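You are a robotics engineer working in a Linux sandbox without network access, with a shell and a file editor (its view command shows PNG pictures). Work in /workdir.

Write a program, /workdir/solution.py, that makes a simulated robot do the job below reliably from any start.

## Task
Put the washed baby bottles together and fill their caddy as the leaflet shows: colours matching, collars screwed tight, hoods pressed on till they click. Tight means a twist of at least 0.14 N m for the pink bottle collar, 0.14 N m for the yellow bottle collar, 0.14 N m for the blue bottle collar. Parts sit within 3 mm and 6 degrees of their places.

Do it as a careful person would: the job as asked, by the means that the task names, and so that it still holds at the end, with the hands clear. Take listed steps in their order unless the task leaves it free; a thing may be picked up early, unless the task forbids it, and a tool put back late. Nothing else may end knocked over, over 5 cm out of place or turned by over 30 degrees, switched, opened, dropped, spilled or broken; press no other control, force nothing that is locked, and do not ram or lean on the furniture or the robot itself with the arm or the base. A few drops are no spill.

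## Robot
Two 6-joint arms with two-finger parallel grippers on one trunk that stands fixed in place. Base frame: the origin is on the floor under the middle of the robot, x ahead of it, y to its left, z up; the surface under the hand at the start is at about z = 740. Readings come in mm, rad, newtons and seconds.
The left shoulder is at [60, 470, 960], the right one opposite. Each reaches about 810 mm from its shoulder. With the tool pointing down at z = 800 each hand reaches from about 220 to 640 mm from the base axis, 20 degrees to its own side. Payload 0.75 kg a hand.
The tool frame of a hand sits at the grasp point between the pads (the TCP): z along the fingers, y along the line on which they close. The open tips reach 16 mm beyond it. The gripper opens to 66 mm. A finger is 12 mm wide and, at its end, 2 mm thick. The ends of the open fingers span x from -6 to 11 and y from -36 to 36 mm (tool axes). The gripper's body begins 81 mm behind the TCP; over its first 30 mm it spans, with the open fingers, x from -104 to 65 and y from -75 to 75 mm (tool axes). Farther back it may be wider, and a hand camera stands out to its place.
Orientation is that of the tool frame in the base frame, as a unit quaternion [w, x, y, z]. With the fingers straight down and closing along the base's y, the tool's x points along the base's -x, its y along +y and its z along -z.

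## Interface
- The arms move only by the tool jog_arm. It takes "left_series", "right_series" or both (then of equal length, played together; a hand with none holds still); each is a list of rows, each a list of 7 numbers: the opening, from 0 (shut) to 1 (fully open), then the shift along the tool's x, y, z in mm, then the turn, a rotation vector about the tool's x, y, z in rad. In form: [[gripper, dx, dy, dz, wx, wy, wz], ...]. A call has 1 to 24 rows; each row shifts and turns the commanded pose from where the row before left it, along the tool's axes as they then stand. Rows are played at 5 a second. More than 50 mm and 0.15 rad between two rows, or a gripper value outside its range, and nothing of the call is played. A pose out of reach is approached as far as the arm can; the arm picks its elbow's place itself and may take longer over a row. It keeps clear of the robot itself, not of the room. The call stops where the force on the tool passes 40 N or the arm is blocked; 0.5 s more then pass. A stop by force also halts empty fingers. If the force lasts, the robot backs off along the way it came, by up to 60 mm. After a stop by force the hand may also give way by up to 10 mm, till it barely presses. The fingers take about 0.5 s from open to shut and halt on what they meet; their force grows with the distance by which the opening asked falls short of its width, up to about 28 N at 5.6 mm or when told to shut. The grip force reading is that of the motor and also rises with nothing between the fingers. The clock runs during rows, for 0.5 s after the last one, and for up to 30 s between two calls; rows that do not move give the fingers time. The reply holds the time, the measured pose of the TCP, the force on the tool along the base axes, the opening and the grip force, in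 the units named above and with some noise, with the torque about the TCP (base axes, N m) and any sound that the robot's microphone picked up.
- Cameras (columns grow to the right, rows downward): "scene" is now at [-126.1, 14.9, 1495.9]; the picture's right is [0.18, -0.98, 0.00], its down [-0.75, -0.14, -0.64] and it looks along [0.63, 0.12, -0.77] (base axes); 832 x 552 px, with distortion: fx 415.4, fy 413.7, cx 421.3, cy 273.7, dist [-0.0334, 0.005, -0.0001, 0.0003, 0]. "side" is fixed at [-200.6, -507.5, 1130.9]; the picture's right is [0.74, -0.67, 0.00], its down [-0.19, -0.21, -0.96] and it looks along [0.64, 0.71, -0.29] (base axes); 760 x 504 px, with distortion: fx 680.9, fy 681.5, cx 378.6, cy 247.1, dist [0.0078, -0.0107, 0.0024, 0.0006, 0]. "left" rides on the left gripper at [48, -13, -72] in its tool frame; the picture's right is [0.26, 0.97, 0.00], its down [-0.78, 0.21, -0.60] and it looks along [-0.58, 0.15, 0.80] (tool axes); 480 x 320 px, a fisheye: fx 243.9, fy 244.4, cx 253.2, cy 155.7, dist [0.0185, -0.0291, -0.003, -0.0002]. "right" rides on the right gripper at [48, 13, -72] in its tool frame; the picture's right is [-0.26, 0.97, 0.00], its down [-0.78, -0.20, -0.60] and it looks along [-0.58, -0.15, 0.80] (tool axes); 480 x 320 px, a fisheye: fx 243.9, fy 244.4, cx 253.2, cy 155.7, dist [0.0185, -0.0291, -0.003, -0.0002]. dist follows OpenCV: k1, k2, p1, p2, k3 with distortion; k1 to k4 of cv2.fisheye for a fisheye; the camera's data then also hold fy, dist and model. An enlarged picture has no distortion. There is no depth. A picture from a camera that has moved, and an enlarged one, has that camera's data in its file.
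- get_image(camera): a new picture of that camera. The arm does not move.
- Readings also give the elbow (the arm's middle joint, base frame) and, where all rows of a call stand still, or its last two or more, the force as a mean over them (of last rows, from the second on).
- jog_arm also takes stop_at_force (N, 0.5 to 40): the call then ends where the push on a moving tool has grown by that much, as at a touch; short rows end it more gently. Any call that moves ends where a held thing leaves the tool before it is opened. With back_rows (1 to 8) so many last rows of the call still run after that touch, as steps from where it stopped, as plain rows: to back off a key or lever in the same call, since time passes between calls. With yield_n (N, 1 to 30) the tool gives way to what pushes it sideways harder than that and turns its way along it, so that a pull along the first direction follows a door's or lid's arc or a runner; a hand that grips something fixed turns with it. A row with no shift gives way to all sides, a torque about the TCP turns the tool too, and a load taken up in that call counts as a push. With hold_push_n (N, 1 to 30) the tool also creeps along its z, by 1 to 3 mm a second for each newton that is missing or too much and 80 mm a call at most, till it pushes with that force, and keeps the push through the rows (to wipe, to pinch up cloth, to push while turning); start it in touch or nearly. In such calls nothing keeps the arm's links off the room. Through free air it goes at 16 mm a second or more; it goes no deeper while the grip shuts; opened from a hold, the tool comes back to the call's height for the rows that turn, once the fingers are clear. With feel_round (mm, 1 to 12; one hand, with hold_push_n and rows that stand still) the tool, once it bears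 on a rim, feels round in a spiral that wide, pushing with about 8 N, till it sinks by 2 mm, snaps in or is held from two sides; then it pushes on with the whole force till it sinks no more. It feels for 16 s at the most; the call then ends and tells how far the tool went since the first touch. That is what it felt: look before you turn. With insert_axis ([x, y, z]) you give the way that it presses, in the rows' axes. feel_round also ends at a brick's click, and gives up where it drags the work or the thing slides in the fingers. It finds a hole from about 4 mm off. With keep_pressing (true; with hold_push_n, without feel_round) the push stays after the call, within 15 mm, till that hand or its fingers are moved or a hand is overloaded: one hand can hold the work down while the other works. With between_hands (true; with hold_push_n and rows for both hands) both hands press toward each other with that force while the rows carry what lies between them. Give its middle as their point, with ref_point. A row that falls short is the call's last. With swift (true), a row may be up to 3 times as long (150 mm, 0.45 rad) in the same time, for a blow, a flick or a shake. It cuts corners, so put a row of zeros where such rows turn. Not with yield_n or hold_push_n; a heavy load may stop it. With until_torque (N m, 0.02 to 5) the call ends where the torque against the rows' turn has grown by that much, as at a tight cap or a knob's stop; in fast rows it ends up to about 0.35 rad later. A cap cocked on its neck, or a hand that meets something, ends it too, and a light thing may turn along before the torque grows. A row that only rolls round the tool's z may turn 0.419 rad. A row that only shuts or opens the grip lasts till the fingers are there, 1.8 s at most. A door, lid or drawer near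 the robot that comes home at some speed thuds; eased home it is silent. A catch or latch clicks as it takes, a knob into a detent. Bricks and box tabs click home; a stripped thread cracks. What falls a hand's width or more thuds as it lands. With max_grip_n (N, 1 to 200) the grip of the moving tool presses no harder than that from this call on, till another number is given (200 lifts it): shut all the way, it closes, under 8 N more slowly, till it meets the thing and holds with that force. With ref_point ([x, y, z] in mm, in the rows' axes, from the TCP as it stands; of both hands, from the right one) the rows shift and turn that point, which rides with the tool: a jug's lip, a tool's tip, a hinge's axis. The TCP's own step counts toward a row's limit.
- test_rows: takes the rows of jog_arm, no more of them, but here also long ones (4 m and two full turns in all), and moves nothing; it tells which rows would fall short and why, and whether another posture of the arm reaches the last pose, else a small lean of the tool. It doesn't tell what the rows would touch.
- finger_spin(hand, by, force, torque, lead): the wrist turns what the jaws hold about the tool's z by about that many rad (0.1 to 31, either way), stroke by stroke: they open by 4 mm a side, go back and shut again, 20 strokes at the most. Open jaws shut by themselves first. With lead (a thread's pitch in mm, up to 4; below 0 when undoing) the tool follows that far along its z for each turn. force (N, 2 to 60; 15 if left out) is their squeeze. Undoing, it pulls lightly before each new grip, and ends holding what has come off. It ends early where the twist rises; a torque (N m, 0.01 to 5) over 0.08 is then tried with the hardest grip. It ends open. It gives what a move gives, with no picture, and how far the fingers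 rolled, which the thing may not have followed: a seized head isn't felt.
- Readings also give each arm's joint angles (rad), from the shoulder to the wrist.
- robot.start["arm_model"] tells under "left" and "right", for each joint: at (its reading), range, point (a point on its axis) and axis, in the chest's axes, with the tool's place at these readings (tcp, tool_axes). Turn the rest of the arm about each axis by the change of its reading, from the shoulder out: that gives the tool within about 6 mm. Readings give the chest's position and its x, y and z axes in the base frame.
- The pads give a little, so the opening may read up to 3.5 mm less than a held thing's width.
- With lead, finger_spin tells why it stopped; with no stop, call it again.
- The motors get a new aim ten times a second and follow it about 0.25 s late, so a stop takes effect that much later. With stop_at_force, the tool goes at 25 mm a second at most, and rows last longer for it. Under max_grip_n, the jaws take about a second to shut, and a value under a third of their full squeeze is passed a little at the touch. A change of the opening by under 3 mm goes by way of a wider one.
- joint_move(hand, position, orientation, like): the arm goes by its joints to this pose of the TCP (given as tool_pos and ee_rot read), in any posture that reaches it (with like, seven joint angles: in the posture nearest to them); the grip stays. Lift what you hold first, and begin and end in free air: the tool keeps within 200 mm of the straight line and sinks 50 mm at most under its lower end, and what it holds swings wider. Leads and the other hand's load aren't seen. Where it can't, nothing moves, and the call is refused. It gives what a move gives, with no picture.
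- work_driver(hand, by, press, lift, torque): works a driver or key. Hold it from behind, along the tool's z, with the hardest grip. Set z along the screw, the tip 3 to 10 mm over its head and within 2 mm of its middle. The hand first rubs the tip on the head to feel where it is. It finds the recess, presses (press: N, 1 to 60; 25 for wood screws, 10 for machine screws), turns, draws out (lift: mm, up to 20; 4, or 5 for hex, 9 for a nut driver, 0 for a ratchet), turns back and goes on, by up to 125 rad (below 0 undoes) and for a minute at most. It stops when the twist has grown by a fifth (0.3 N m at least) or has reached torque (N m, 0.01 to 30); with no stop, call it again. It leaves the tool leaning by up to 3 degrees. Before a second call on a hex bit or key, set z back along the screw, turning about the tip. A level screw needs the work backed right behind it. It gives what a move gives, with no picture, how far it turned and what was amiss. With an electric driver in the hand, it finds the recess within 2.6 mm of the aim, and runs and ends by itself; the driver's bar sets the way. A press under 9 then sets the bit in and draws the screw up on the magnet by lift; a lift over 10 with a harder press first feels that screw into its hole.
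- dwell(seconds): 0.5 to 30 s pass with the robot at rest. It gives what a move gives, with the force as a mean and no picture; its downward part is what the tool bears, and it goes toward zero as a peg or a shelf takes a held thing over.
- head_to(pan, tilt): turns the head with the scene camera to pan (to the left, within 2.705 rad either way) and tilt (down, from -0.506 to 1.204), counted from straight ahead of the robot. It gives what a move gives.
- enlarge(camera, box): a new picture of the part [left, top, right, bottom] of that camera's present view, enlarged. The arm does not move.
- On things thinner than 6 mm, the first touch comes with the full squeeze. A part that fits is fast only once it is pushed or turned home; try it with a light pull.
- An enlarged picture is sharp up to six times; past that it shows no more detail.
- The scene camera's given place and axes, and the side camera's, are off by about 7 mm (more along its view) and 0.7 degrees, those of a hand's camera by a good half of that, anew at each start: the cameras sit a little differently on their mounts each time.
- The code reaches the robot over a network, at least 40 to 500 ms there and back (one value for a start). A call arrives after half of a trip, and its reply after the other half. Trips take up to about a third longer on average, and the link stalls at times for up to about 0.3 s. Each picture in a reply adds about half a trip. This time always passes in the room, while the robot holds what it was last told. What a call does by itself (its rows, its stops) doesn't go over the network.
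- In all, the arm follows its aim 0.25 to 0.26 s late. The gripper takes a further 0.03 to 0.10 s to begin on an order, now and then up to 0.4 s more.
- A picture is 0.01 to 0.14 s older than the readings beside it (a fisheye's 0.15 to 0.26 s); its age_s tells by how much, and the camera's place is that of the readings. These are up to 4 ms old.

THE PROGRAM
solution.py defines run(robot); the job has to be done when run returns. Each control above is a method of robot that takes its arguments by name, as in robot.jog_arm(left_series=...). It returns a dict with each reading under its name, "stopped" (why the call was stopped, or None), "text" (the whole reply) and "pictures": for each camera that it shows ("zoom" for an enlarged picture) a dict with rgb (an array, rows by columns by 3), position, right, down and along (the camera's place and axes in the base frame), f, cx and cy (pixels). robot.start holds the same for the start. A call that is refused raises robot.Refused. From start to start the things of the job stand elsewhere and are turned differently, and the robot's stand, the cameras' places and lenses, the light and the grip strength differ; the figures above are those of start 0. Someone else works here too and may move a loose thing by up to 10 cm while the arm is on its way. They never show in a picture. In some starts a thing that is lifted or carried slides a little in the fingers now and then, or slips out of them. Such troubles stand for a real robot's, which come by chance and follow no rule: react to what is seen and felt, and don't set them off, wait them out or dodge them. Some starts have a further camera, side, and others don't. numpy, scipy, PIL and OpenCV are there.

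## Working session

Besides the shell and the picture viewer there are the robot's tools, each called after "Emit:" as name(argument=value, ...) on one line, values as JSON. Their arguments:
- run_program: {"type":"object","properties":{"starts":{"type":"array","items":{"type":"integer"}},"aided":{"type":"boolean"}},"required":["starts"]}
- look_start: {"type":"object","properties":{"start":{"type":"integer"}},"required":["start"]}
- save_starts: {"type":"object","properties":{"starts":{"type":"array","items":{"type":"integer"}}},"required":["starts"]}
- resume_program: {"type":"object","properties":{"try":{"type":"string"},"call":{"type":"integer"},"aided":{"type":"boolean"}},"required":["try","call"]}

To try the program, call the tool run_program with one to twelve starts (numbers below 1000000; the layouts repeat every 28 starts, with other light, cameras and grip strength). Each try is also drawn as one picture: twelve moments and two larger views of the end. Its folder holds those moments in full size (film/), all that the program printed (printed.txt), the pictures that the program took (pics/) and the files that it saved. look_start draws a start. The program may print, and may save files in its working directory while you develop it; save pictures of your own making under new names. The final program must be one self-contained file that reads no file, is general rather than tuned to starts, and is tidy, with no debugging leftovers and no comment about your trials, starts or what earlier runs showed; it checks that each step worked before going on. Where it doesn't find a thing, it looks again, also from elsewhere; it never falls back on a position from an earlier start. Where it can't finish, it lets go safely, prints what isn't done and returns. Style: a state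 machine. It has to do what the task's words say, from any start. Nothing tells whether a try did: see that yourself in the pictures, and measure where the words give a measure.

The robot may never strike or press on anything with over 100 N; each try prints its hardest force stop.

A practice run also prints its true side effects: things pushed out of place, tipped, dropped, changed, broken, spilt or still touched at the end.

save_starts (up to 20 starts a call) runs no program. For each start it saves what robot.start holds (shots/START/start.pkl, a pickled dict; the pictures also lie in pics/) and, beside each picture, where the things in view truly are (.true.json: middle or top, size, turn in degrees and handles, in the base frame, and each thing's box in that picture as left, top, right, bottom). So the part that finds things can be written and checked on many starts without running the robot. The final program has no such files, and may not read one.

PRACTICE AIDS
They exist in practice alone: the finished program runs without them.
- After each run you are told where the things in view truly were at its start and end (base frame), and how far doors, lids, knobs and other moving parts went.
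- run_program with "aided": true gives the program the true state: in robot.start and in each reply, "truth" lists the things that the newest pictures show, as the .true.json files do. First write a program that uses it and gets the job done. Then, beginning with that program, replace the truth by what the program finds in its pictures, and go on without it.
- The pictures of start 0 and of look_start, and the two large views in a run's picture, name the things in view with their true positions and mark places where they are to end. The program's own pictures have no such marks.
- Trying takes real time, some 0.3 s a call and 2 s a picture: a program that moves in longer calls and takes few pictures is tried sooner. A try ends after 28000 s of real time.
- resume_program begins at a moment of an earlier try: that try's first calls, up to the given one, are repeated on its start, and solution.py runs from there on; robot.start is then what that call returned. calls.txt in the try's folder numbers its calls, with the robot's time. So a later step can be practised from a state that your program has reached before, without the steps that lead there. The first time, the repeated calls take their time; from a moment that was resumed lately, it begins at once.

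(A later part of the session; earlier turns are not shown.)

```bash
cd /workdir; ls; wc -l src/*.py tmp/src_v1/*.py dev/*.py
```

```text
dev
old
pics
runs
shots
solution.py
src
start0
tmp
   163 src/a_geom.py
   468 src/b_vision.py
    82 src/c_parts.py
   233 src/d_arm.py
   340 src/e_world.py
   202 src/f_moves.py
   333 src/g_job.py
   163 tmp/src_v1/a_geom.py
   453 tmp/src_v1/b_vision.py
    78 tmp/src_v1/c_parts.py
   233 tmp/src_v1/d_arm.py
   281 tmp/src_v1/e_world.py
   202 tmp/src_v1/f_moves.py
   333 tmp/src_v1/g_job.py
    23 dev/colours.py
    51 dev/fingerfit.py
    73 dev/harness.py
    25 dev/kinfit.py
    28 dev/servo.py
    91 dev/shapefit.py
     3 dev/stub.py
    34 dev/survey.py
    32 dev/survey_fit.py
     6 dev/truth.py
    82 dev/util.py
  4012 total
```

```bash
cd /workdir; cat src/a_geom.py src/b_vision.py
```

```text
import time
from collections import namedtuple
from enum import Enum, auto
from functools import lru_cache

import cv2
import numpy as np
from scipy.spatial import ConvexHull
from scipy.spatial.transform import Rotation

X, Y, Z = np.eye(3)


# ---------------------------------------------------------------- geometry

def unit(v):
    v = np.asarray(v, float)
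    return v / np.maximum(np.linalg.norm(v, axis=-1, keepdims=True), 1e-12)


def norm(v):
    return float(np.linalg.norm(v))


def turn(vector):
    """Rotation matrix of a rotation vector."""
    return cv2.Rodrigues(np.asarray(vector, float))[0]


def turn_vector(matrix):
    return Rotation.from_matrix(matrix).as_rotvec()


def swing(a, b):
    """The smallest rotation that takes direction a to direction b."""
    c = np.cross(unit(a), unit(b))
    if norm(c) < 1e-9 and np.dot(a, b) < 0:
        return turn(np.pi * unit(np.cross(a, [0.6, 0.48, 0.64])))
    return turn(unit(c) * np.arctan2(norm(c), unit(a) @ unit(b)))


def angle_between(a, b):
    return float(np.arccos(np.clip(unit(a) @ unit(b), -1, 1)))


def wrap(angle):
    return (angle + np.pi) % (2 * np.pi) - np.pi


class Pose:
    """A rigid transform: axes R (as columns) and origin p in mm."""

    def __init__(self, R=None, p=(0, 0, 0)):
        self.R = np.eye(3) if R is None else np.array(R, float)
        self.p = np.array(p, float)

    def __matmul__(self, other):
        return Pose(self.R @ other.R, self.R @ other.p + self.p)

    def __call__(self, points):
        return np.asarray(points, float) @ self.R.T + self.p

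    def inv(self):
        return Pose(self.R.T, -self.R.T @ self.p)

    def shifted(self, by):
        return Pose(self.R, self.p + by)

    def advanced(self, mm):
        return self.shifted(mm * self.z)

    def turned(self, R, about):
        return Pose(R @ self.R, R @ (self.p - about) + about)

    def blend(self, other, s):
        return Pose(turn(s * turn_vector(other.R @ self.R.T)) @ self.R, self.p + s * (other.p - self.p))

    def offset_to(self, other):
        """Shift and turn, along the base axes, that lead to the other pose."""
        return np.r_[other.p - self.p, turn_vector(other.R @ self.R.T)]

    def nudged(self, offset):
        return Pose(turn(offset[3:]) @ self.R, self.p + offset[:3])

    @property
    def z(self):
        return self.R[:, 2]


# -------------------------------------------------------------- kinematics

SHOULDER = {'left': np.array([60., 470, 960]), 'right': np.array([60., -470, 960])}
UPPER_ARM = np.array([60., 0, 300])
FOREARM, HAND = 300.0, 200.0
JOINT_LOW = np.array([-3.054, -1.815, 0.035, -3.054, -1.832, -3.054])
JOINT_HIGH = np.array([3.054, 1.2217, 3.106, 3.054, 2.199, 3.054])
JOINT_AXES = (Z, Y, Y, X, Y, X)
TOOL_IN_WRIST = turn(Y * np.pi / 2)


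def joints_of(reading, side):
    """The six joint angles, with the same sense of turning for both arms."""
    s = -1 if side == 'left' else 1
    return np.array(reading)[[0, 1, 3, 4, 5, 6]] * [s, 1, 1, s, 1, s]


def chain(q, side):
    """Tool pose, and a point on each joint's axis and its direction."""
    return cached_chain(tuple(q), side)


@lru_cache(maxsize=64)
def cached_chain(q, side):
    links = (0 * X, UPPER_ARM, FOREARM * X, 0 * X, HAND * X, 0 * X)
    R, p, points, axes = np.eye(3), SHOULDER[side], [], []
    for angle, axis, link in zip(np.subtract(q, [0, 0, np.pi / 2, 0, 0, 0]), JOINT_AXES, links):
        points.append(p)
        axes.append(R @ axis)
        R = R @ turn(axis * angle)
        p = p + R @ link
    return Pose(R @ TOOL_IN_WRIST, p), np.array(points), np.array(axes)


def jacobian(q, side):
    tool, points, axes = chain(q, side)
    return np.vstack([np.cross(axes, tool.p - points).T, axes.T])


def solve_joints(pose, side, near=None):
    """Elbow-up joint angles for a tool pose (the wrist as near as can be to `near`), or None."""
    w = pose.p - HAND * pose.z - SHOULDER[side]
    upper, span = norm(UPPER_ARM), norm(w)
    if not 60 < span < upper + FOREARM - 0.5:
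        return None
    lean = np.arctan2(UPPER_ARM[0], UPPER_ARM[2])
    at_shoulder = np.arccos((upper ** 2 + span ** 2 - FOREARM ** 2) / (2 * upper * span))
    at_elbow = np.arccos((upper ** 2 + FOREARM ** 2 - span ** 2) / (2 * upper * FOREARM))
    q = np.array([np.arctan2(w[1], w[0]), np.arctan2(norm(w[:2]), w[2]) - at_shoulder - lean,
                  np.pi - at_elbow + lean, 0, 0, 0])
    M = (turn(Z * q[0]) @ turn(Y * (q[1] + q[2] - np.pi / 2))).T @ pose.R @ TOOL_IN_WRIST.T
    q[3:] = np.arctan2(M[1, 0], -M[2, 0]), np.arccos(np.clip(M[0, 0], -1, 1)), np.arctan2(M[0, 1], M[0, 2])
    flipped = np.r_[q[:3], wrap(q[3] + np.pi), -q[4], wrap(q[5] + np.pi)]
    if near is None:
        return q if abs(q[3]) <= abs(flipped[3]) else flipped
    return min((q, flipped), key=lambda c: norm(c - near))


def joint_margin(q):
    return -1.0 if q is None else float(min((q - JOINT_LOW).min(), (JOINT_HIGH - q).min()))


def heading(point, side):
    d = np.asarray(point)[:2] - SHOULDER[side][:2]
    return float(np.arctan2(d[1], d[0]))


def pointing(yaw, lean=0.0, roll=0.0):
    """Tool axes: down, leaning toward the direction `yaw` by `lean`, the camera on the near side."""
    return turn(Z * yaw) @ turn(Y * (np.pi - lean)) @ turn(Z * roll)


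def note(*words):
    print('    ', *words)
from a_geom import *


# ---------------------------------------------------------------- estimation

class Belief:
    """One joint Gaussian over all unknowns: errors of arms and cameras, and the places of things."""

    def __init__(self):
        self.mean, self.covariance = np.zeros(0), np.zeros((0, 0))

    def add(self, spread):
        slots = len(self.mean) + np.arange(len(spread))
        self.mean = np.r_[self.mean, np.zeros(len(spread))]
        self.covariance = np.pad(self.covariance, (0, len(spread)))
        self.loosen(slots, spread)
        return slots

    def loosen(self, slots, spread):
        self.covariance[slots, slots] += np.square(spread)

    def fade(self, slots, keep, spread):
        """Keep only a share of what is known about some unknowns; the rest is drawn anew."""
        self.mean[slots] *= keep
        self.covariance[slots] *= keep
        self.covariance[:, slots] *= keep
        self.loosen(slots, np.sqrt(1 - keep ** 2) * spread)

    def save(self):
        return self.mean.copy(), self.covariance.copy()

    def restore(self, saved):
        self.mean, self.covariance = saved[0].copy(), saved[1].copy()

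    def correct(self, prior, rows, gaps, weights, width):
        """Start from a saved prior and close the gaps, with little heed to those well beyond `width`."""
        mean, covariance = prior
        used = np.flatnonzero(np.abs(rows).max(0) > 1e-7)
        J, P = rows[:, used], covariance[:, used]
        gaps = gaps + J @ (self.mean - mean)[used]
        for share in (1.0, 0.6, 0.4, 0.3, 0.3):
            rest = gaps - J @ (self.mean - mean)[used]
            weight = weights / (1 + (rest / (share * width)) ** 2) ** 2
            A = J.T @ (weight[:, None] * J)
            gain = P @ np.linalg.inv(np.eye(len(used)) + A @ P[used])
            self.mean = mean + gain @ (J.T @ (weight * gaps))
        covariance = covariance - gain @ A @ P.T
        self.covariance = (covariance + covariance.T) / 2
        return gaps - J @ (self.mean - mean)[used]


def spreads(shift, tilt):
    """Six spreads from those of a shift in mm and of a turn in degrees."""
    return np.r_[np.broadcast_to(shift, 3), np.radians(np.broadcast_to(tilt, 3))]


class Frame:
    """A pose that rides on a parent frame; if it has slots in a belief, it is off by those six unknowns."""

    def __init__(self, rest, parent=None, belief=None, slots=None):
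        self.rest, self.parent, self.belief, self.slots = rest, parent, belief, slots

    @property
    def local(self):
        return self.rest if self.belief is None else self.rest.nudged(self.belief.mean[self.slots])

    @property
    def pose(self):
        return self.local if self.parent is None else self.parent.pose @ self.local

    def twists(self, belief):
        """How the frame moves with each unknown: velocity at the base origin, and turn."""
        twists = np.zeros((6, len(belief.mean))) if self.parent is None else self.parent.twists(belief)
        if self.belief is belief:
            axes = np.eye(3) if self.parent is None else self.parent.pose.R
            twists[:3, self.slots] += np.hstack([axes, np.cross(self.pose.p, axes.T).T])
            twists[3:, self.slots[3:]] += axes
        return twists


# ------------------------------------------------------------------ pictures

# Hue in degrees, its half width, and the least chroma of each paint in a balanced picture.
PAINTS = {'pink': (-2, 38, 0.12), 'orange': (68, 30, 0.33), 'yellow': (76, 30, 0.36),
          'green': (178, 32, 0.24), 'blue': (232, 34, 0.17)}
TABLE_COLOUR = np.array([0.9, 1.0, 0.86])


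def ramp(value, low, high):
    return np.clip((value - low) / (high - low), 0, 1)


def paint_share(rgb, paint):
    """How much each colour looks like a paint, from 0 to 1."""
    top = np.maximum(rgb.max(-1), 1)
    u = (rgb[..., 0] - rgb[..., 1]) / top
    v = ((rgb[..., 0] + rgb[..., 1]) / 2 - rgb[..., 2]) / top
    chroma = np.hypot(u, v)
    if paint == 'black':
        return ramp(top, 115, 80) * ramp(chroma * top, 30, 18)
    if paint == 'white':
        return ramp(top, 90, 150) * ramp(np.hypot(u - 0.01, v), 0.13, 0.06)
    hue, width, least = PAINTS[paint]
    off = np.abs((np.degrees(np.arctan2(v, u)) - hue + 180) % 360 - 180)
    return ramp(off, width * 1.3, width * 0.8) * ramp(chroma, least * 0.6, least * 1.2) * ramp(top, 30, 55)


def table_gains(rgb):
    """Channel gains that give the table, the greenest large area, its usual colour."""
    px = rgb[::3, ::3].reshape(-1, 3).astype(float)
    px = px[(px.max(1) > 70) & (px.max(1) < 245)]
    green = 1 - (0.7 * px[:, 0] + 0.3 * px[:, 2]) / np.maximum(px[:, 1], 1)
    table = px[(green > 0.045) & (green < 0.25) & (px[:, 2] < 1.04 * px[:, 1])]
    if len(table) < 0.05 * rgb.size / 27:
        return None
    return TABLE_COLOUR / np.median(table / table[:, 1:2], axis=0)


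def given_pose(picture):
    axes = np.column_stack([picture['right'], picture['down'], picture['along']])
    return Pose(Rotation.from_matrix(axes).as_matrix(), picture['position'])


class View:
    """A picture with its lens and the pose of its camera."""

    def __init__(self, picture, frame, gains=1.0):
        raw = picture['rgb'].astype(np.float32)
        clipped, balanced = ramp(raw, 246, 253), raw * np.float32(gains)
        self.rgb = balanced + clipped * (balanced.max(-1, keepdims=True) - balanced)
        self.glare, self.blank = clipped.max(-1), clipped.min(-1)
        self.size = np.array(self.rgb.shape[1::-1])
        self.frame = frame
        self.focal = np.array([picture['f'], picture.get('fy', picture['f'])])
        self.centre = np.array([picture['cx'], picture['cy']])
        self.model = picture.get('model')
        self.dist = np.array(picture.get('dist', np.zeros(5)), float)
        self.blockers = []
        self.shares = {}

    @property
    def eye(self):
        return self.frame.pose.p

    def project(self, points):
        q = self.frame.pose.inv()(np.atleast_2d(points))
        k = self.dist
        if self.model == 'fisheye':
            r = np.maximum(np.hypot(q[:, 0], q[:, 1]), 1e-9)
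            a = np.minimum(np.arctan2(r, q[:, 2]), 1.45)
            xy = q[:, :2] * (a * np.polyval([k[3], k[2], k[1], k[0], 1], a * a) / r)[:, None]
        else:
            x, y = np.clip(q[:, :2] / np.maximum(q[:, 2:], 1e-3), -3, 3).T
            r2 = x * x + y * y
            g = np.polyval([k[4], k[1], k[0], 1], r2)
            xy = np.column_stack([x * g + 2 * k[2] * x * y + k[3] * (r2 + 2 * x * x),
                                  y * g + 2 * k[3] * x * y + k[2] * (r2 + 2 * y * y)])
        return xy * self.focal + self.centre

    def rays(self, pixels):
        xy = ((np.atleast_2d(pixels) - self.centre) / self.focal).reshape(-1, 1, 2)
        undo = cv2.fisheye.undistortPoints if self.model == 'fisheye' else cv2.undistortPoints
        xy = undo(xy, np.eye(3), self.dist).reshape(-1, 2)
        return unit(np.column_stack([xy, np.ones(len(xy))])) @ self.frame.pose.R.T

    def on_level(self, pixels, z):
        d = self.rays(pixels)
        return self.eye + d * ((z - self.eye[2]) / np.minimum(d[:, 2], -1e-3))[:, None]

    def shows(self, pixels, margin=3):
        inside = ((pixels >= margin) & (pixels <= self.size - 1 - margin)).all(1)
        if self.model == 'fisheye':
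            inside &= np.linalg.norm(pixels - self.centre, axis=1) < 0.97 * self.focal[0]
        return inside

    def scale_at(self, point):
        """Pixels per mm."""
        return self.focal[0] / max(norm(point - self.eye), 1)

    def share(self, paint):
        if paint not in self.shares:
            self.shares[paint] = paint_share(cv2.GaussianBlur(self.rgb, (0, 0), 0.7), paint).astype(np.float32)
        return self.shares[paint]


def sample(image, pixels):
    return cv2.remap(image, pixels[..., 0].astype(np.float32), pixels[..., 1].astype(np.float32),
                     cv2.INTER_LINEAR, borderMode=cv2.BORDER_REPLICATE)


# -------------------------------------------------------------------- shapes

class Shape:
    """A solid of revolution about z. The profile (radius, height) runs with the material on its left."""

    def __init__(self, profile, white=(), unseen=()):
        self.profile = np.array(profile, float)
        self.edges = np.diff(self.profile, axis=0)
        self.normals = unit(np.column_stack([self.edges[:, 1], -self.edges[:, 0]]))
        self.white = np.isin(np.arange(len(self.edges)), white)
        self.unseen = np.isin(np.arange(len(self.edges)), unseen)
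        self.radius, self.height = self.profile.max(0)
        self.centre, self.bound = Z * self.height / 2, np.hypot(self.radius, self.height / 2)

    def blocks(self, start, direction, far=1e5):
        """Which rays meet the solid between their start and the distance `far`."""
        r0, z0 = self.profile[:-1].T
        dz = np.where(np.abs(self.edges[:, 1]) < 1e-3, 1e-3, self.edges[:, 1])
        slope = self.edges[:, 0] / dz
        a0, a1 = r0 + slope * (start[:, 2:] - z0), slope * direction[:, 2:]
        A = (direction[:, :2] ** 2).sum(1)[:, None] - a1 ** 2
        B = (start[:, :2] * direction[:, :2]).sum(1)[:, None] - a0 * a1
        disc = B * B - A * ((start[:, :2] ** 2).sum(1)[:, None] - a0 ** 2)
        hit = np.zeros(len(start), bool)
        for sign in (-1, 1):
            t = (sign * np.sqrt(np.maximum(disc, 0)) - B) / np.where(np.abs(A) < 1e-12, 1e-12, A)
            s = (start[:, 2:] + t * direction[:, 2:] - z0) / dz
            hit |= ((disc > 0) & (t > 0) & (t < np.reshape(far, (-1, 1))) & (s >= 0) & (s <= 1)).any(1)
        return hit

    def contour(self, eye, step):
        """Visible edge points: places, tangents, outward directions, is-outline, is-white."""
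        rho, facing = np.hypot(*eye[:2]), np.arctan2(eye[1], eye[0])
        parts = []

        def add(rz, phi, along, out, rim, white):
            def spin(v):
                v = np.broadcast_to(v, (len(phi), 2))
                return np.column_stack([v[:, 0] * np.cos(phi), v[:, 0] * np.sin(phi), v[:, 1]])
            tangent = np.column_stack([-np.sin(phi), np.cos(phi), 0 * phi]) if along is None else spin(along)
            parts.append((spin(rz), tangent, spin(unit(out)), np.broadcast_to(rim, len(phi)),
                          np.broadcast_to(white, len(phi))))

        for k, (corner, edge, n) in enumerate(zip(self.profile, self.edges, self.normals)):
            c = (n @ corner - n[1] * eye[2]) / max(n[0] * rho, 1e-9)
            if n[0] > 0.05 and abs(c) < 1 and not self.unseen[k]:
                count = max(1, int(norm(edge) / step))
                s = np.tile((np.arange(count) + 0.5) / count, 2)
                phi = facing + np.repeat([-1, 1], count) * np.arccos(c)
                add(corner + s[:, None] * edge, phi, unit(edge), n, True, self.white[k])
            if k == 0 or (self.unseen[k] and self.unseen[k - 1]):
                continue
            phi = np.linspace(0, 2 * np.pi, max(8, int(2 * np.pi * corner[0] / step)), endpoint=False)
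            toward = np.column_stack([rho * np.cos(phi - facing) - corner[0], 0 * phi + eye[2] - corner[1]])
            before, after = toward @ self.normals[k - 1] > 0, toward @ n > 0
            rim = before != after
            add(corner, phi[rim], None, n + self.normals[k - 1], True,
                np.where(after[rim], self.white[k], self.white[k - 1]))
            if self.white[k] != self.white[k - 1]:
                out = unit(edge) if self.white[k] else -unit(self.edges[k - 1])
                add(corner + 0.1 * n, phi[before & after], None, out + 0.5 * n, True, False)
            elif n @ self.normals[k - 1] < 0.8:
                add(corner, phi[before & after], None, n + self.normals[k - 1], False, self.white[k])
        point, tangent, out, rim, white = (np.concatenate(column) for column in zip(*parts))
        start = point + 0.1 * out
        direction = unit(eye - start)
        seen = ~self.blocks(start, direction)
        outline = rim & (~self.blocks(point + 0.4 * out, -direction) | (self.white.any() & ~white))
        return point[seen], tangent[seen], out[seen], outline[seen], white[seen]


class Wedge:
    """A convex solid given by its corners, with some edges that show against the background."""

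    def __init__(self, corners, edges=()):
        self.corners = np.array(corners, float)
        self.planes = ConvexHull(self.corners).equations
        self.edges = edges
        self.centre = self.corners.mean(0)
        self.radius = self.bound = np.linalg.norm(self.corners - self.centre, axis=1).max()

    def blocks(self, start, direction, far=1e5):
        gap = -(start @ self.planes[:, :3].T + self.planes[:, 3])
        rate = direction @ self.planes[:, :3].T
        t = gap / np.where(np.abs(rate) < 1e-9, 1e-9, rate)
        enter, leave = np.where(rate < 0, t, 0).max(1), np.where(rate >= 0, t, np.inf).min(1)
        return np.maximum(enter, 0) < np.minimum(leave, far)

    def contour(self, eye, step):
        point, tangent = [], []
        for a, b, share in self.edges:
            edge = self.corners[b] - self.corners[a]
            s = np.arange(0.6, norm(edge) * share - 0.6, step)
            point.append(self.corners[a] + s[:, None] * unit(edge))
            tangent.append(np.tile(unit(edge), (len(s), 1)))
        point, tangent = np.concatenate(point), np.concatenate(tangent)
        out = unit(np.cross(tangent, point - eye))
        out *= np.sign(((point - self.corners.mean(0)) * out).sum(1))[:, None]
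        return point, tangent, out, np.ones(len(point), bool), np.zeros(len(point), bool)


class Body:
    """A painted shape that rides on a frame."""

    def __init__(self, shape, paint, frame):
        self.shape, self.paint, self.frame = shape, paint, frame
        self.support = self.visible = self.blind = 0

    @property
    def pose(self):
        return self.frame.pose

    @property
    def middle(self):
        return self.pose(self.shape.centre)

    @property
    def match(self):
        """Share of the visible outline that was found in the pictures."""
        return self.support / max(self.visible, 8)

    @property
    def agreement(self):
        """The same, leaving out where there is no contrast to be had."""
        return self.support / max(self.visible - self.blind, 8)

    def distance(self, points):
        """How far points are from the cylinder round the body."""
        local = self.pose.inv()(points)
        out = np.hypot(local[:, 0], local[:, 1]) - self.shape.radius
        over = np.maximum(local[:, 2] - self.shape.height, -local[:, 2])
        return np.hypot(np.maximum(out, 0), np.maximum(over, 0)) + np.minimum(np.maximum(out, over), 0)

    def hides(self, points, eye):
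        back = self.pose.inv()
        start = back(points)
        way = back(eye) - start
        hidden = np.linalg.norm(np.cross(self.shape.centre - start, unit(way)), axis=1) < self.shape.bound
        if hidden.any():
            start, way = start[hidden], way[hidden]
            hidden[hidden] = self.shape.blocks(start, unit(way), np.linalg.norm(way, axis=1))
        return hidden


# ------------------------------------------------------------------- fitting

def visible_contour(view, body, others, spacing=3.0):
    """Edge points of a body that nothing known hides, with their pixels and outward normals."""
    pose, eye = body.pose, view.eye
    step = max(spacing / view.scale_at(body.middle), 0.5)
    point, tangent, out, outline, white = body.shape.contour(pose.inv()(eye), step)
    point, tangent, out = pose(point), tangent @ pose.R.T, out @ pose.R.T
    pixel = view.project(point)
    keep = view.shows(pixel)
    for other in (*others, *view.blockers):
        if other is not body and keep.any():
            keep[keep] = ~other.hides(point[keep] + 0.3 * out[keep], eye)
    point, tangent, out, pixel = point[keep], tangent[keep], out[keep], pixel[keep]
    along = unit(view.project(point + 0.1 * tangent) - pixel)
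    normal = np.column_stack([along[:, 1], -along[:, 0]])
    normal *= np.where(((view.project(point + 0.1 * out) - pixel) * normal).sum(1) < 0, -1, 1)[:, None]
    return point, pixel, normal, outline[keep], white[keep]


def find_edges(view, body, pixel, normal, outline, white, reach):
    """Distance along each normal to the likeliest edge, the trust in it, and whether both sides look alike."""
    pad = 7
    s = np.arange(-2 * reach - pad, 2 * reach + pad + 1) / 2
    line = pixel[:, None] + s[None, :, None] * normal[:, None]
    side = np.column_stack([-normal[:, 1], normal[:, 0]])[:, None]
    rgb = sum(sample(view.rgb, line + k * side) for k in (-1.2, 0, 1.2)) / 3
    n = len(s) - 2 * pad

    def beside(values, sign):
        return sum(values[:, pad + sign * k:pad + sign * k + n] for k in (3, 5, 7)) / 3

    def fitness_of(share):
        inner, outer = beside(share, -1), beside(share, 1)
        return np.where(outline[:, None], 0.25 * inner + 0.75 * np.maximum(inner - outer, 0),
                        0.4 * np.maximum(inner, outer))

    own = paint_share(rgb, body.paint)
    fitness = fitness_of(own)
    if isinstance(body.shape, Shape):
        fitness = np.maximum(fitness, 0.25 * beside(sample(view.glare, line), -1))
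        if body.shape.white.any():
            pale = paint_share(rgb, 'white')
            fitness = np.where(white[:, None], np.maximum(fitness_of(pale), 0.1),
                               np.maximum(fitness, 0.6 * fitness_of(pale)))
            own = np.where(white[:, None], pale, own)
    own = np.maximum(own, sample(view.blank, line))
    alike = np.minimum(beside(own, -1), beside(own, 1))[:, n // 2] > 0.5
    slope = np.linalg.norm(rgb[:, pad + 2:pad + 2 + n] - rgb[:, pad - 2:pad - 2 + n], axis=2)
    score = slope * fitness
    s, rows = s[pad:-pad], np.arange(len(pixel))
    peak = np.pad((slope[:, 1:-1] >= slope[:, :-2]) & (slope[:, 1:-1] >= slope[:, 2:]), ((0, 0), (1, 1)))
    best = np.clip((np.sqrt(score) * peak * np.exp(-0.5 * (s / reach) ** 2)).argmax(1), 1, n - 2)
    a, b, c = slope[rows, best - 1], slope[rows, best], slope[rows, best + 1]
    distance = s[best] + 0.5 * np.clip(0.5 * (a - c) / np.minimum(a - 2 * b + c, -1e-6), -1, 1)
    return distance, ramp(score[rows, best], 1.5, 14) * peak[rows, best], alike


def best_shift(view, bodies, reach, scenery=()):
    """The shift in the picture that best lays the bodies' outlines on their paints, and its merit."""
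    stride = max(1, round(reach / 30))
    total, count = 0, 0
    offsets = np.arange(-reach, reach + 1, stride)
    for body in bodies:
        _, pixel, normal, outline, white = visible_contour(view, body, [*bodies, *scenery], 5)
        use = outline & ~white
        depth = np.clip(0.1 * body.shape.radius * view.scale_at(body.middle), 2, 5)
        share = np.pad(view.share(body.paint), reach + 8)
        for centre, way in zip(pixel[use], normal[use]):
            for sign, worth in ((1, 1.0), (-1, -0.8)):
                u, v = np.round(centre - sign * depth * way).astype(int) + 8
                total = total + worth * share[v:v + 2 * reach + 1:stride, u:u + 2 * reach + 1:stride]
        count += use.sum()
    if count < 6:
        return np.zeros(2), 0.0
    merit = total / count
    far = (offsets ** 2 + offsets[:, None] ** 2) / reach ** 2
    v, u = np.unravel_index((merit - 0.12 * far).argmax(), merit.shape)
    return np.array([offsets[u], offsets[v]], float), float(merit[v, u])


def pixel_rows(belief, view, body, points, normals):
    """How far points of a body move along normals in the picture with each unknown."""
    pixel = view.project(points)
    pull = np.column_stack([((view.project(points + 0.01 * e) - pixel) * normals).sum(1) * 100 for e in (X, Y, Z)])
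    return np.hstack([pull, np.cross(points, pull)]) @ (body.frame.twists(belief) - view.frame.twists(belief))


def align(belief, view, bodies, scenery=()):
    """Bring the bodies roughly onto their paints, first all together, then each by itself."""
    prior = belief.save()
    bodies = [b for b in bodies if view.shows(view.project(b.middle), -10)[0]]
    for together in (True, False):
        rows = [pixel_rows(belief, view, b, np.tile(b.middle, (2, 1)), np.eye(2)) for b in bodies]
        doubt = np.array([np.sqrt(np.linalg.eigvalsh(J @ belief.covariance @ J.T)[-1]) for J in rows])
        if not bodies or (np.median(doubt) < 8 if together else doubt.max() < 2):
            continue
        if together:
            shift, merit = best_shift(view, bodies, int(min(3 * np.median(doubt), 70)), scenery)
            found = [(np.mean(rows, axis=0), shift, merit)] if merit > 0.1 else []
        else:
            found = [(J, *best_shift(view, [b], int(np.clip(3 * d + 3, 6, 70)), [*bodies, *scenery]))
                     for b, J, d in zip(bodies, rows, doubt)]
            found = [f for f in found if f[2] > 0.3]
        if found:
            rows, shifts, merits = zip(*found)
            belief.correct(prior, np.vstack(rows), np.concatenate(shifts), np.repeat(merits, 2) / 4,
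                           500 if together else max(4 * doubt.max(), 20))
    return prior


def fit(belief, views, bodies, reaches=(6, 4, 3, 2, 2), scenery=(), prior=None):
    """Correct the belief till the bodies' edges lie on those in the pictures."""
    prior = prior or belief.save()
    for reach in reaches:
        found = []
        for view in views:
            for index, body in enumerate(bodies):
                contour = visible_contour(view, body, [*bodies, *scenery])
                use = contour[3] | (reach <= 3)
                if not use.any():
                    continue
                point, pixel, normal, outline, white = (v[use] for v in contour)
                gap, trust, alike = find_edges(view, body, pixel, normal, outline, white, reach)
                weight = trust * min(1, 60 / max(trust.sum(), 1)) / (1 + reach / 4) ** 2
                found.append((pixel_rows(belief, view, body, point, normal), gap, weight,
                              np.where(outline, index, -1), trust > 0.15, alike))
        if not found:
            break
        rows, gap, weight, owner, trusted, alike = (np.concatenate(v) for v in zip(*found))
        close = trusted & (np.abs(belief.correct(prior, rows, gap, weight, reach)) < 1.2)
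        for index, body in enumerate(bodies):
            mine = owner == index
            body.visible, body.support, body.blind = mine.sum(), (mine & close).sum(), (mine & alike & ~close).sum()
```

```bash
cd /workdir; cat src/c_parts.py src/d_arm.py
```

```text
from b_vision import *


# ------------------------------------------------------------- the bottle set

TABLE = 740.0
PLATE = 8.0
COLOURS = ('pink', 'yellow', 'blue')

SHAPES = {
    'bottle': Shape([(0, 0), (23.2, 0), (26, 4.2), (26.1, 10.3), (26.1, 76.6), (19, 89), (19, 105), (15, 105),
                     (15, 89), (0, 89)], white=(0, 1, 2, 4, 5, 6, 7, 8), unseen=(7, 8)),
    'teat': Shape([(0, 0), (13.5, 0), (13.5, 3.3), (18.5, 3.3), (18.5, 5.7), (13.5, 5.9), (13.5, 16.2), (10.2, 22.6),
                   (5, 26.4), (5.4, 34.5), (3.6, 39), (0, 39)], unseen=(0, 1)),
    'collar': Shape([(20, 13.5), (20, 0), (23.6, 0), (23.6, 15), (18.8, 15), (18.8, 20.2), (17.6, 21.5), (14.4, 21.5),
                     (14.4, 13.5), (20, 13.5)], unseen=(0,)),
    'hood': Shape([(0, 0), (22.4, 0), (21.4, 33.8), (16, 42), (0, 42)]),
    'brush': Shape([(0, 0), (5.5, 0), (6.55, 2), (6.95, 61), (3.5, 70), (1.3, 70), (1.3, 83), (6.5, 84), (3, 114),
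                    (0, 114)], white=(5, 6, 7, 8), unseen=(4, 5, 6, 7, 8)),
    'cup': Shape([(30, 0), (31.9, 0), (31.9, 31), (30.5, 32), (27.1, 27), (27, 0), (30, 0)]),
    'tube': Shape([(10, 0), (11.5, 0), (11.5, 30), (9.8, 31), (7.8, 28), (7.8, 0), (10, 0)]),
    'peg': Shape([(0, 0), (8, 0), (8, 44), (0, 44)]),
    'finished': Shape([(0, 0), (26, 0), (26, 152), (0, 152)]),
    'socket': Shape([(10, 0), (11, 0), (11, 25), (8.5, 25), (8.5, 0), (10, 0)]),
}
# The height of the middle of a part's paint, and the angles from upright at which it can rest, the best first.
MIDDLES = {'bottle': 45.0, 'teat': 12.0, 'collar': 10.0, 'hood': 21.0, 'brush': 45.0, 'cup': 16.0, 'tube': 15.0}
RESTING_TILTS = {'bottle': (0, 90, 180), 'teat': (0, 114.5), 'collar': (0, 90, 180), 'hood': (0, 91.7, 180),
                 'brush': (90,), 'cup': (), 'tube': ()}
# Places along the caddy, counted from its middle cup toward the pink one.
CADDY_PLACES = {'pink': 85.0, 'yellow': 0.0, 'blue': -85.0, 'green': -145.0}
# How high above the foot of its bottle, or the floor of its cup, the foot of each part ends.
SEATS = {'bottle': 0.0, 'teat': 102.0, 'collar': 94.7, 'hood': 109.7, 'brush': 0.0}
THREAD_START, THREAD_PITCH = 100.8, 3.0
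LEDGE, RING_WIDTH = 15.0, 37.6


def finger_shapes(sign):
    """The tapered blade and the knuckle of one finger, in tool axes with the jaws shut."""
    mirror = [1, sign, 1]
    blade = [(7.7, 0, 17.1), (-2.1, 0, 17.1), (7.7, 2.2, 17.1), (-2.1, 2.2, 17.1),
             (22.5, 6.7, -55), (-27.3, 6.7, -55), (22.5, 31.9, -55), (-27.3, 31.9, -55)]
    knuckle = [(x, y, z) for x in (-27, 30) for y in (5, 38) for z in (-30, -75)]
    return (Wedge(np.array(blade) * mirror, [(0, 1, 1), (1, 5, 0.5), (2, 6, 0.45)]),
            Wedge(np.array(knuckle) * mirror))


FINGERS = {sign: finger_shapes(sign) for sign in (-1, 1)}


def box_points(low, high, step=9.0):
    """Points on the faces of a box."""
    grid = np.stack(np.meshgrid(*[np.linspace(a, b, int((b - a) / step) + 2) for a, b in zip(low, high)]), -1)
    grid = grid.reshape(-1, 3)
    return grid[((grid == low) | (grid == high)).any(1)]


def finger_points(sign):
    """Points on a finger, which tapers from the palm to its tip."""
    tip, root = box_points((-4, 0, 17), (9, 2.5, 17), 99), box_points((-35, 8, -81), (30, 42, -81), 99)
    corners = np.vstack([tip + s * (root - tip) for s in np.linspace(0, 1, 15)])
    return np.unique(np.vstack([corners * [share, sign, 1] for share in (1, 0.5, 0)]), axis=0)


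FINGER_POINTS = {sign: finger_points(sign) for sign in (-1, 1)}
PALM_BOXES = (((-35, -75, -111), (35, 75, -81)), ((-104, -25, -170), (-35, 25, -81)),
              ((35, -28, -111), (66, 28, -64)), ((-40, -40, -230), (45, 40, -111)))
PALM_POINTS = np.vstack([box_points(low, high, 13) for low, high in PALM_BOXES])
PALM_SHAPES = [Wedge(box_points(low, high, 999)) for low, high in PALM_BOXES]
LINK_SHAPE = Wedge(box_points((-40, -40, -30), (40, 40, 330), 999))


def hand_points(width):
    """Points on the outside of a gripper, in tool axes."""
    return np.vstack([PALM_POINTS] + [FINGER_POINTS[sign] + [0, sign * width / 2, 0] for sign in (-1, 1)])


def shape_points(shape):
    """Points on the outside of a part."""
    phi = np.linspace(0, 2 * np.pi, 14, endpoint=False)
    return np.vstack([np.column_stack([shape.radius * np.cos(phi), shape.radius * np.sin(phi), z + 0 * phi])
                      for z in np.linspace(0, shape.height, int(shape.height / 12) + 2)])
from c_parts import *


# ------------------------------------------------------------------ the arms

FULL_OPENING = 66.0


class Trouble(Exception):
    """A step did not work out."""


def pose_of(reply, side):
    w, x, y, z = reply[side + '_ee_rot']
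    return Pose(Rotation.from_quat([x, y, z, w]).as_matrix(), reply[side + '_tool_pos'])


def eased(count):
    """Shares of a way, one for each row, slow at both ends."""
    s = np.arange(1, count + 1) / count
    return 0.35 * s + 0.65 * (1 - np.cos(np.pi * s)) / 2


class Arm:
    """One arm, and the frame of its tool. Poses are true ones: the belief holds how the readings are off."""

    OFFSET_SPREAD = np.r_[np.radians([1.5, 1.5, 1.5, 4, 3, 3]), 5, 5, 4]
    PLAY_SPREAD = np.r_[np.radians([0.1, 0.12, 0.2, 0.45, 0.5, 0.4]), 0.7, 0.7, 0.8]
    FRICTION = np.array([2.0, 7.0, 5.0, 3.0, 3.5, 3.0]) * 1e-3

    def __init__(self, link, side):
        self.link, self.side, self.belief = link, side, link.belief
        self.offsets, self.play = self.belief.add(self.OFFSET_SPREAD), self.belief.add(self.PLAY_SPREAD)
        self.read(link.robot.start)
        self.aim, self.aim_known = self.reading, False
        self.goal = self.q
        self.grip = min(self.width / FULL_OPENING, 1.0)
        self.bias = np.zeros(3)
        mount = self.reading.inv() @ given_pose(link.robot.start['pictures'][side])
        self.camera = Frame(mount, self, self.belief, self.belief.add(spreads(3.5, 0.3)))
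        self.held = None

    def read(self, reply):
        if self.side + '_tool_pos' in reply:
            self.q = joints_of(reply[self.side + '_joint angles'], self.side)
            self.refine(pose_of(reply, self.side))
            self.width = reply[self.side + '_grip_width']
            self.squeeze = reply[self.side + '_finger_force']
            self.force = np.array(reply[self.side + '_contact_force'])
            self.moment = np.array(reply[self.side + '_moment'])

    def refine(self, reading):
        """Bring the joint angles in line with a reading of the tool's pose."""
        scale = np.array([1, 1, 1, 60, 60, 60])
        J = jacobian(self.q, self.side) * scale[:, None]
        rest = chain(self.q, self.side)[0].offset_to(reading) * scale
        self.reading, self.q = reading, self.q + np.linalg.solve(J.T @ J + 300 * np.eye(6), J.T @ rest)

    # -- the model of the true arm

    @property
    def error(self):
        return self.belief.mean[self.offsets] + self.belief.mean[self.play]

    def pose_at(self, q):
        error = self.error
        return chain(q + error[:6], self.side)[0].shifted(error[6:])

    @property
    def pose(self):
        return self.pose_at(self.q)

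    def twists(self, belief):
        twists = np.zeros((6, len(belief.mean)))
        if belief is self.belief:
            _, points, axes = chain(self.q + self.error[:6], self.side)
            joints = np.vstack([np.cross(points + self.error[6:], axes).T, axes.T])
            twists[:, self.offsets] = twists[:, self.play] = np.hstack([joints, np.eye(6)[:, :3]])
        return twists

    def joints_for(self, pose, near=None):
        """The readings at which the tool truly has this pose, or None."""
        error = self.error
        q = solve_joints(pose.shifted(-error[6:]), self.side, None if near is None else near + error[:6])
        return None if q is None else q - error[:6]

    def leeway(self, pose):
        """How far, in rad, the joints are from their limits and from a stretched elbow or wrist."""
        q = self.joints_for(pose)
        return -1.0 if q is None else min(joint_margin(q), q[2] - 0.37, abs(q[4]) - 0.1)

    def forget_play(self, keep):
        self.belief.fade(self.play, keep, self.PLAY_SPREAD)

    def fingers(self):
        """Both fingers as bodies, the blades first."""
        return [Body(FINGERS[sign][piece], 'black', Frame(Pose(None, Y * sign * self.width / 2), self))
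                for piece in (0, 1) for sign in (-1, 1)]

    def bulk(self):
        """The palm and the links as bodies."""
        joints = chain(self.q, self.side)[1]
        links = [Pose(swing(Z, end - start), start) for start, end in zip(joints[1:3], joints[[2, 4]])]
        return ([Body(shape, 'black', Frame(self.pose)) for shape in PALM_SHAPES]
                + [Body(LINK_SHAPE, 'black', Frame(pose)) for pose in links])

    # -- moving

    def lag(self, q, direction):
        """How far each joint's command must lead it, given the way that it moves."""
        reach = norm((chain(q, self.side)[1][4] - SHOULDER[self.side])[:2]) / 500
        sag = np.array([0, -0.022 * reach, -0.005, 0, 0, 0])
        friction = self.FRICTION * [1, 1.8 * reach, 1, 1, 1, 1]
        return sag + direction * friction

    def play_rows(self, aims, grip=None, **options):
        """Send commanded poses as rows."""
        self.grip = self.grip if grip is None else float(np.clip(grip, 0, 1))
        rows = []
        for aim in aims:
            step = self.aim.offset_to(aim)
            count = int(max(norm(step[:3]) / 48, norm(step[3:]) / 0.145)) + 1
            for part in [self.aim.blend(aim, (k + 1) / count) for k in range(count)]:
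                local = self.aim.inv() @ part
                rows.append([self.grip, *map(float, local.p), *map(float, turn_vector(local.R))])
                self.aim = part
        for first in range(0, len(rows), 24):
            reply = self.link.call('jog_arm', **{self.side + '_series': rows[first:first + 24]}, **options)
            if reply['stopped']:
                self.lose_aim()
                raise Trouble(f'the {self.side} arm was stopped: {reply["stopped"]}')

    def lose_aim(self):
        """After a stop the commanded pose is no longer known: take it to be where the tool rests."""
        self.aim = chain(self.q + self.lag(self.q, np.zeros(6)), self.side)[0]
        self.aim_known, self.goal = False, self.q

    def follow(self, joints, **options):
        """Move through joint readings, with the commands leading by the expected lag."""
        aims, last = [], self.q
        direction = np.zeros(6)
        for k, q in enumerate(joints):
            ahead = joints[min(k + 1, len(joints) - 1)] - last
            direction = np.where(np.abs(ahead) > 1e-3, np.sign(ahead), direction)
            aims.append(chain(q + self.lag(q, direction), self.side)[0].shifted(self.bias))
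            last = np.where(np.abs(ahead) > 1e-3, q, last)
        self.goal = joints[-1]
        self.play_rows(aims, **options)

    def line(self, target, speed=120.0, start=None, **options):
        """Move the tool along a straight line, at `speed` mm a second."""
        start = start or self.pose_at(self.goal)
        step = start.offset_to(target)
        length = max(norm(step[:3]), 220 * norm(step[3:]))
        self.forget_play(np.exp(-length / 250))
        joints, q = [], self.q
        for s in eased(max(2, int(np.ceil(5 * length / speed)))):
            q = self.joints_for(start.blend(target, s), q)
            if joint_margin(q) < -0.015:
                raise Trouble(f'the {self.side} hand cannot reach {np.round(target.p)}')
            joints.append(q)
        self.follow(joints, **options)

    def swing_to(self, q):
        """Go by the joints to these readings, through free air."""
        self.forget_play(np.exp(-norm(q - self.q) / 0.5))
        aim = chain(q + self.lag(q, np.sign(np.round(q - self.q, 2))), self.side)[0]
        x, y, z, w = map(float, Rotation.from_matrix(aim.R).as_quat())
        like = np.insert(joints_of(np.insert(q, 2, 0), self.side), 2, 0)
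        reply = self.link.call('joint_move', hand=self.side, position=[float(v) for v in aim.p],
                               orientation=[w, x, y, z], like=[float(v) for v in like])
        self.aim, self.aim_known, self.goal = aim, True, q
        if reply['stopped']:
            self.lose_aim()
            raise Trouble(f'the {self.side} arm was stopped: {reply["stopped"]}')

    def creep(self, target, back, point=(0, 0, 0)):
        """Come slowly onto a pose from a little way back, and allow for the miss from then on."""
        across = unit(np.cross(Z, target.p - SHOULDER[self.side]))
        self.line(target.shifted(back + 3 * across), 70)
        self.line(target, 16)
        miss = target(point) - self.pose(point)
        self.bias = np.clip(self.bias + 0.7 * miss, -5, 5)

    def arrive(self, target, way):
        """Go slowly to a pose in the direction `way`, and on if the tool falls short of it."""
        self.line(target, 16)
        for _ in range(4):
            short = (target.p - self.pose.p) @ unit(way)
            if short < 2:
                break
            self.play_rows([self.aim.shifted(unit(way) * min(short, 4) * share) for share in (0.4, 0.8)])

    def push(self, force, rows, roll=0.0, shift=(0, 0, 0), **options):
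        """Press along the tool while it rolls; `shift` is a sideways correction along the base axes."""
        side = self.aim.R.T @ shift * [1, 1, 0]
        series = [[self.grip, *map(float, side), 0, 0, 0]] + [[self.grip, 0, 0, 0, 0, 0, float(roll / rows)]] * rows
        self.aim, self.aim_known = self.aim @ Pose(turn(Z * roll), side), False
        return self.link.call('jog_arm', **{self.side + '_series': series}, hold_push_n=force, **options)

    def set_grip(self, width, rows=2, **options):
        self.play_rows([self.aim] * rows, grip=width / FULL_OPENING, **options)


class Link:
    """The calls to the robot; it keeps both arms' readings up to date."""

    def __init__(self, robot):
        self.robot, self.belief = robot, Belief()
        self.arms = {side: Arm(self, side) for side in SHOULDER}
        self.heard = ''

    def call(self, name, **arguments):
        try:
            reply = getattr(self.robot, name)(**arguments)
        except self.robot.Refused as refusal:
            raise Trouble(f'{name} was refused: {refusal}')
        for arm in self.arms.values():
            arm.read(reply)
        self.heard += str(reply.get('heard') or '')
        return reply

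    def picture(self, camera, box=None):
        if camera in self.arms:
            time.sleep(0.25)
        if box is None:
            picture = self.call('get_image', camera=camera)['pictures'][camera]
        else:
            picture = self.call('enlarge', camera=camera, box=[int(round(v)) for v in box])['pictures']['zoom']
        if camera in self.arms:
            arm = self.arms[camera]
            arm.refine(given_pose(picture) @ arm.camera.rest.inv())
        return picture
```

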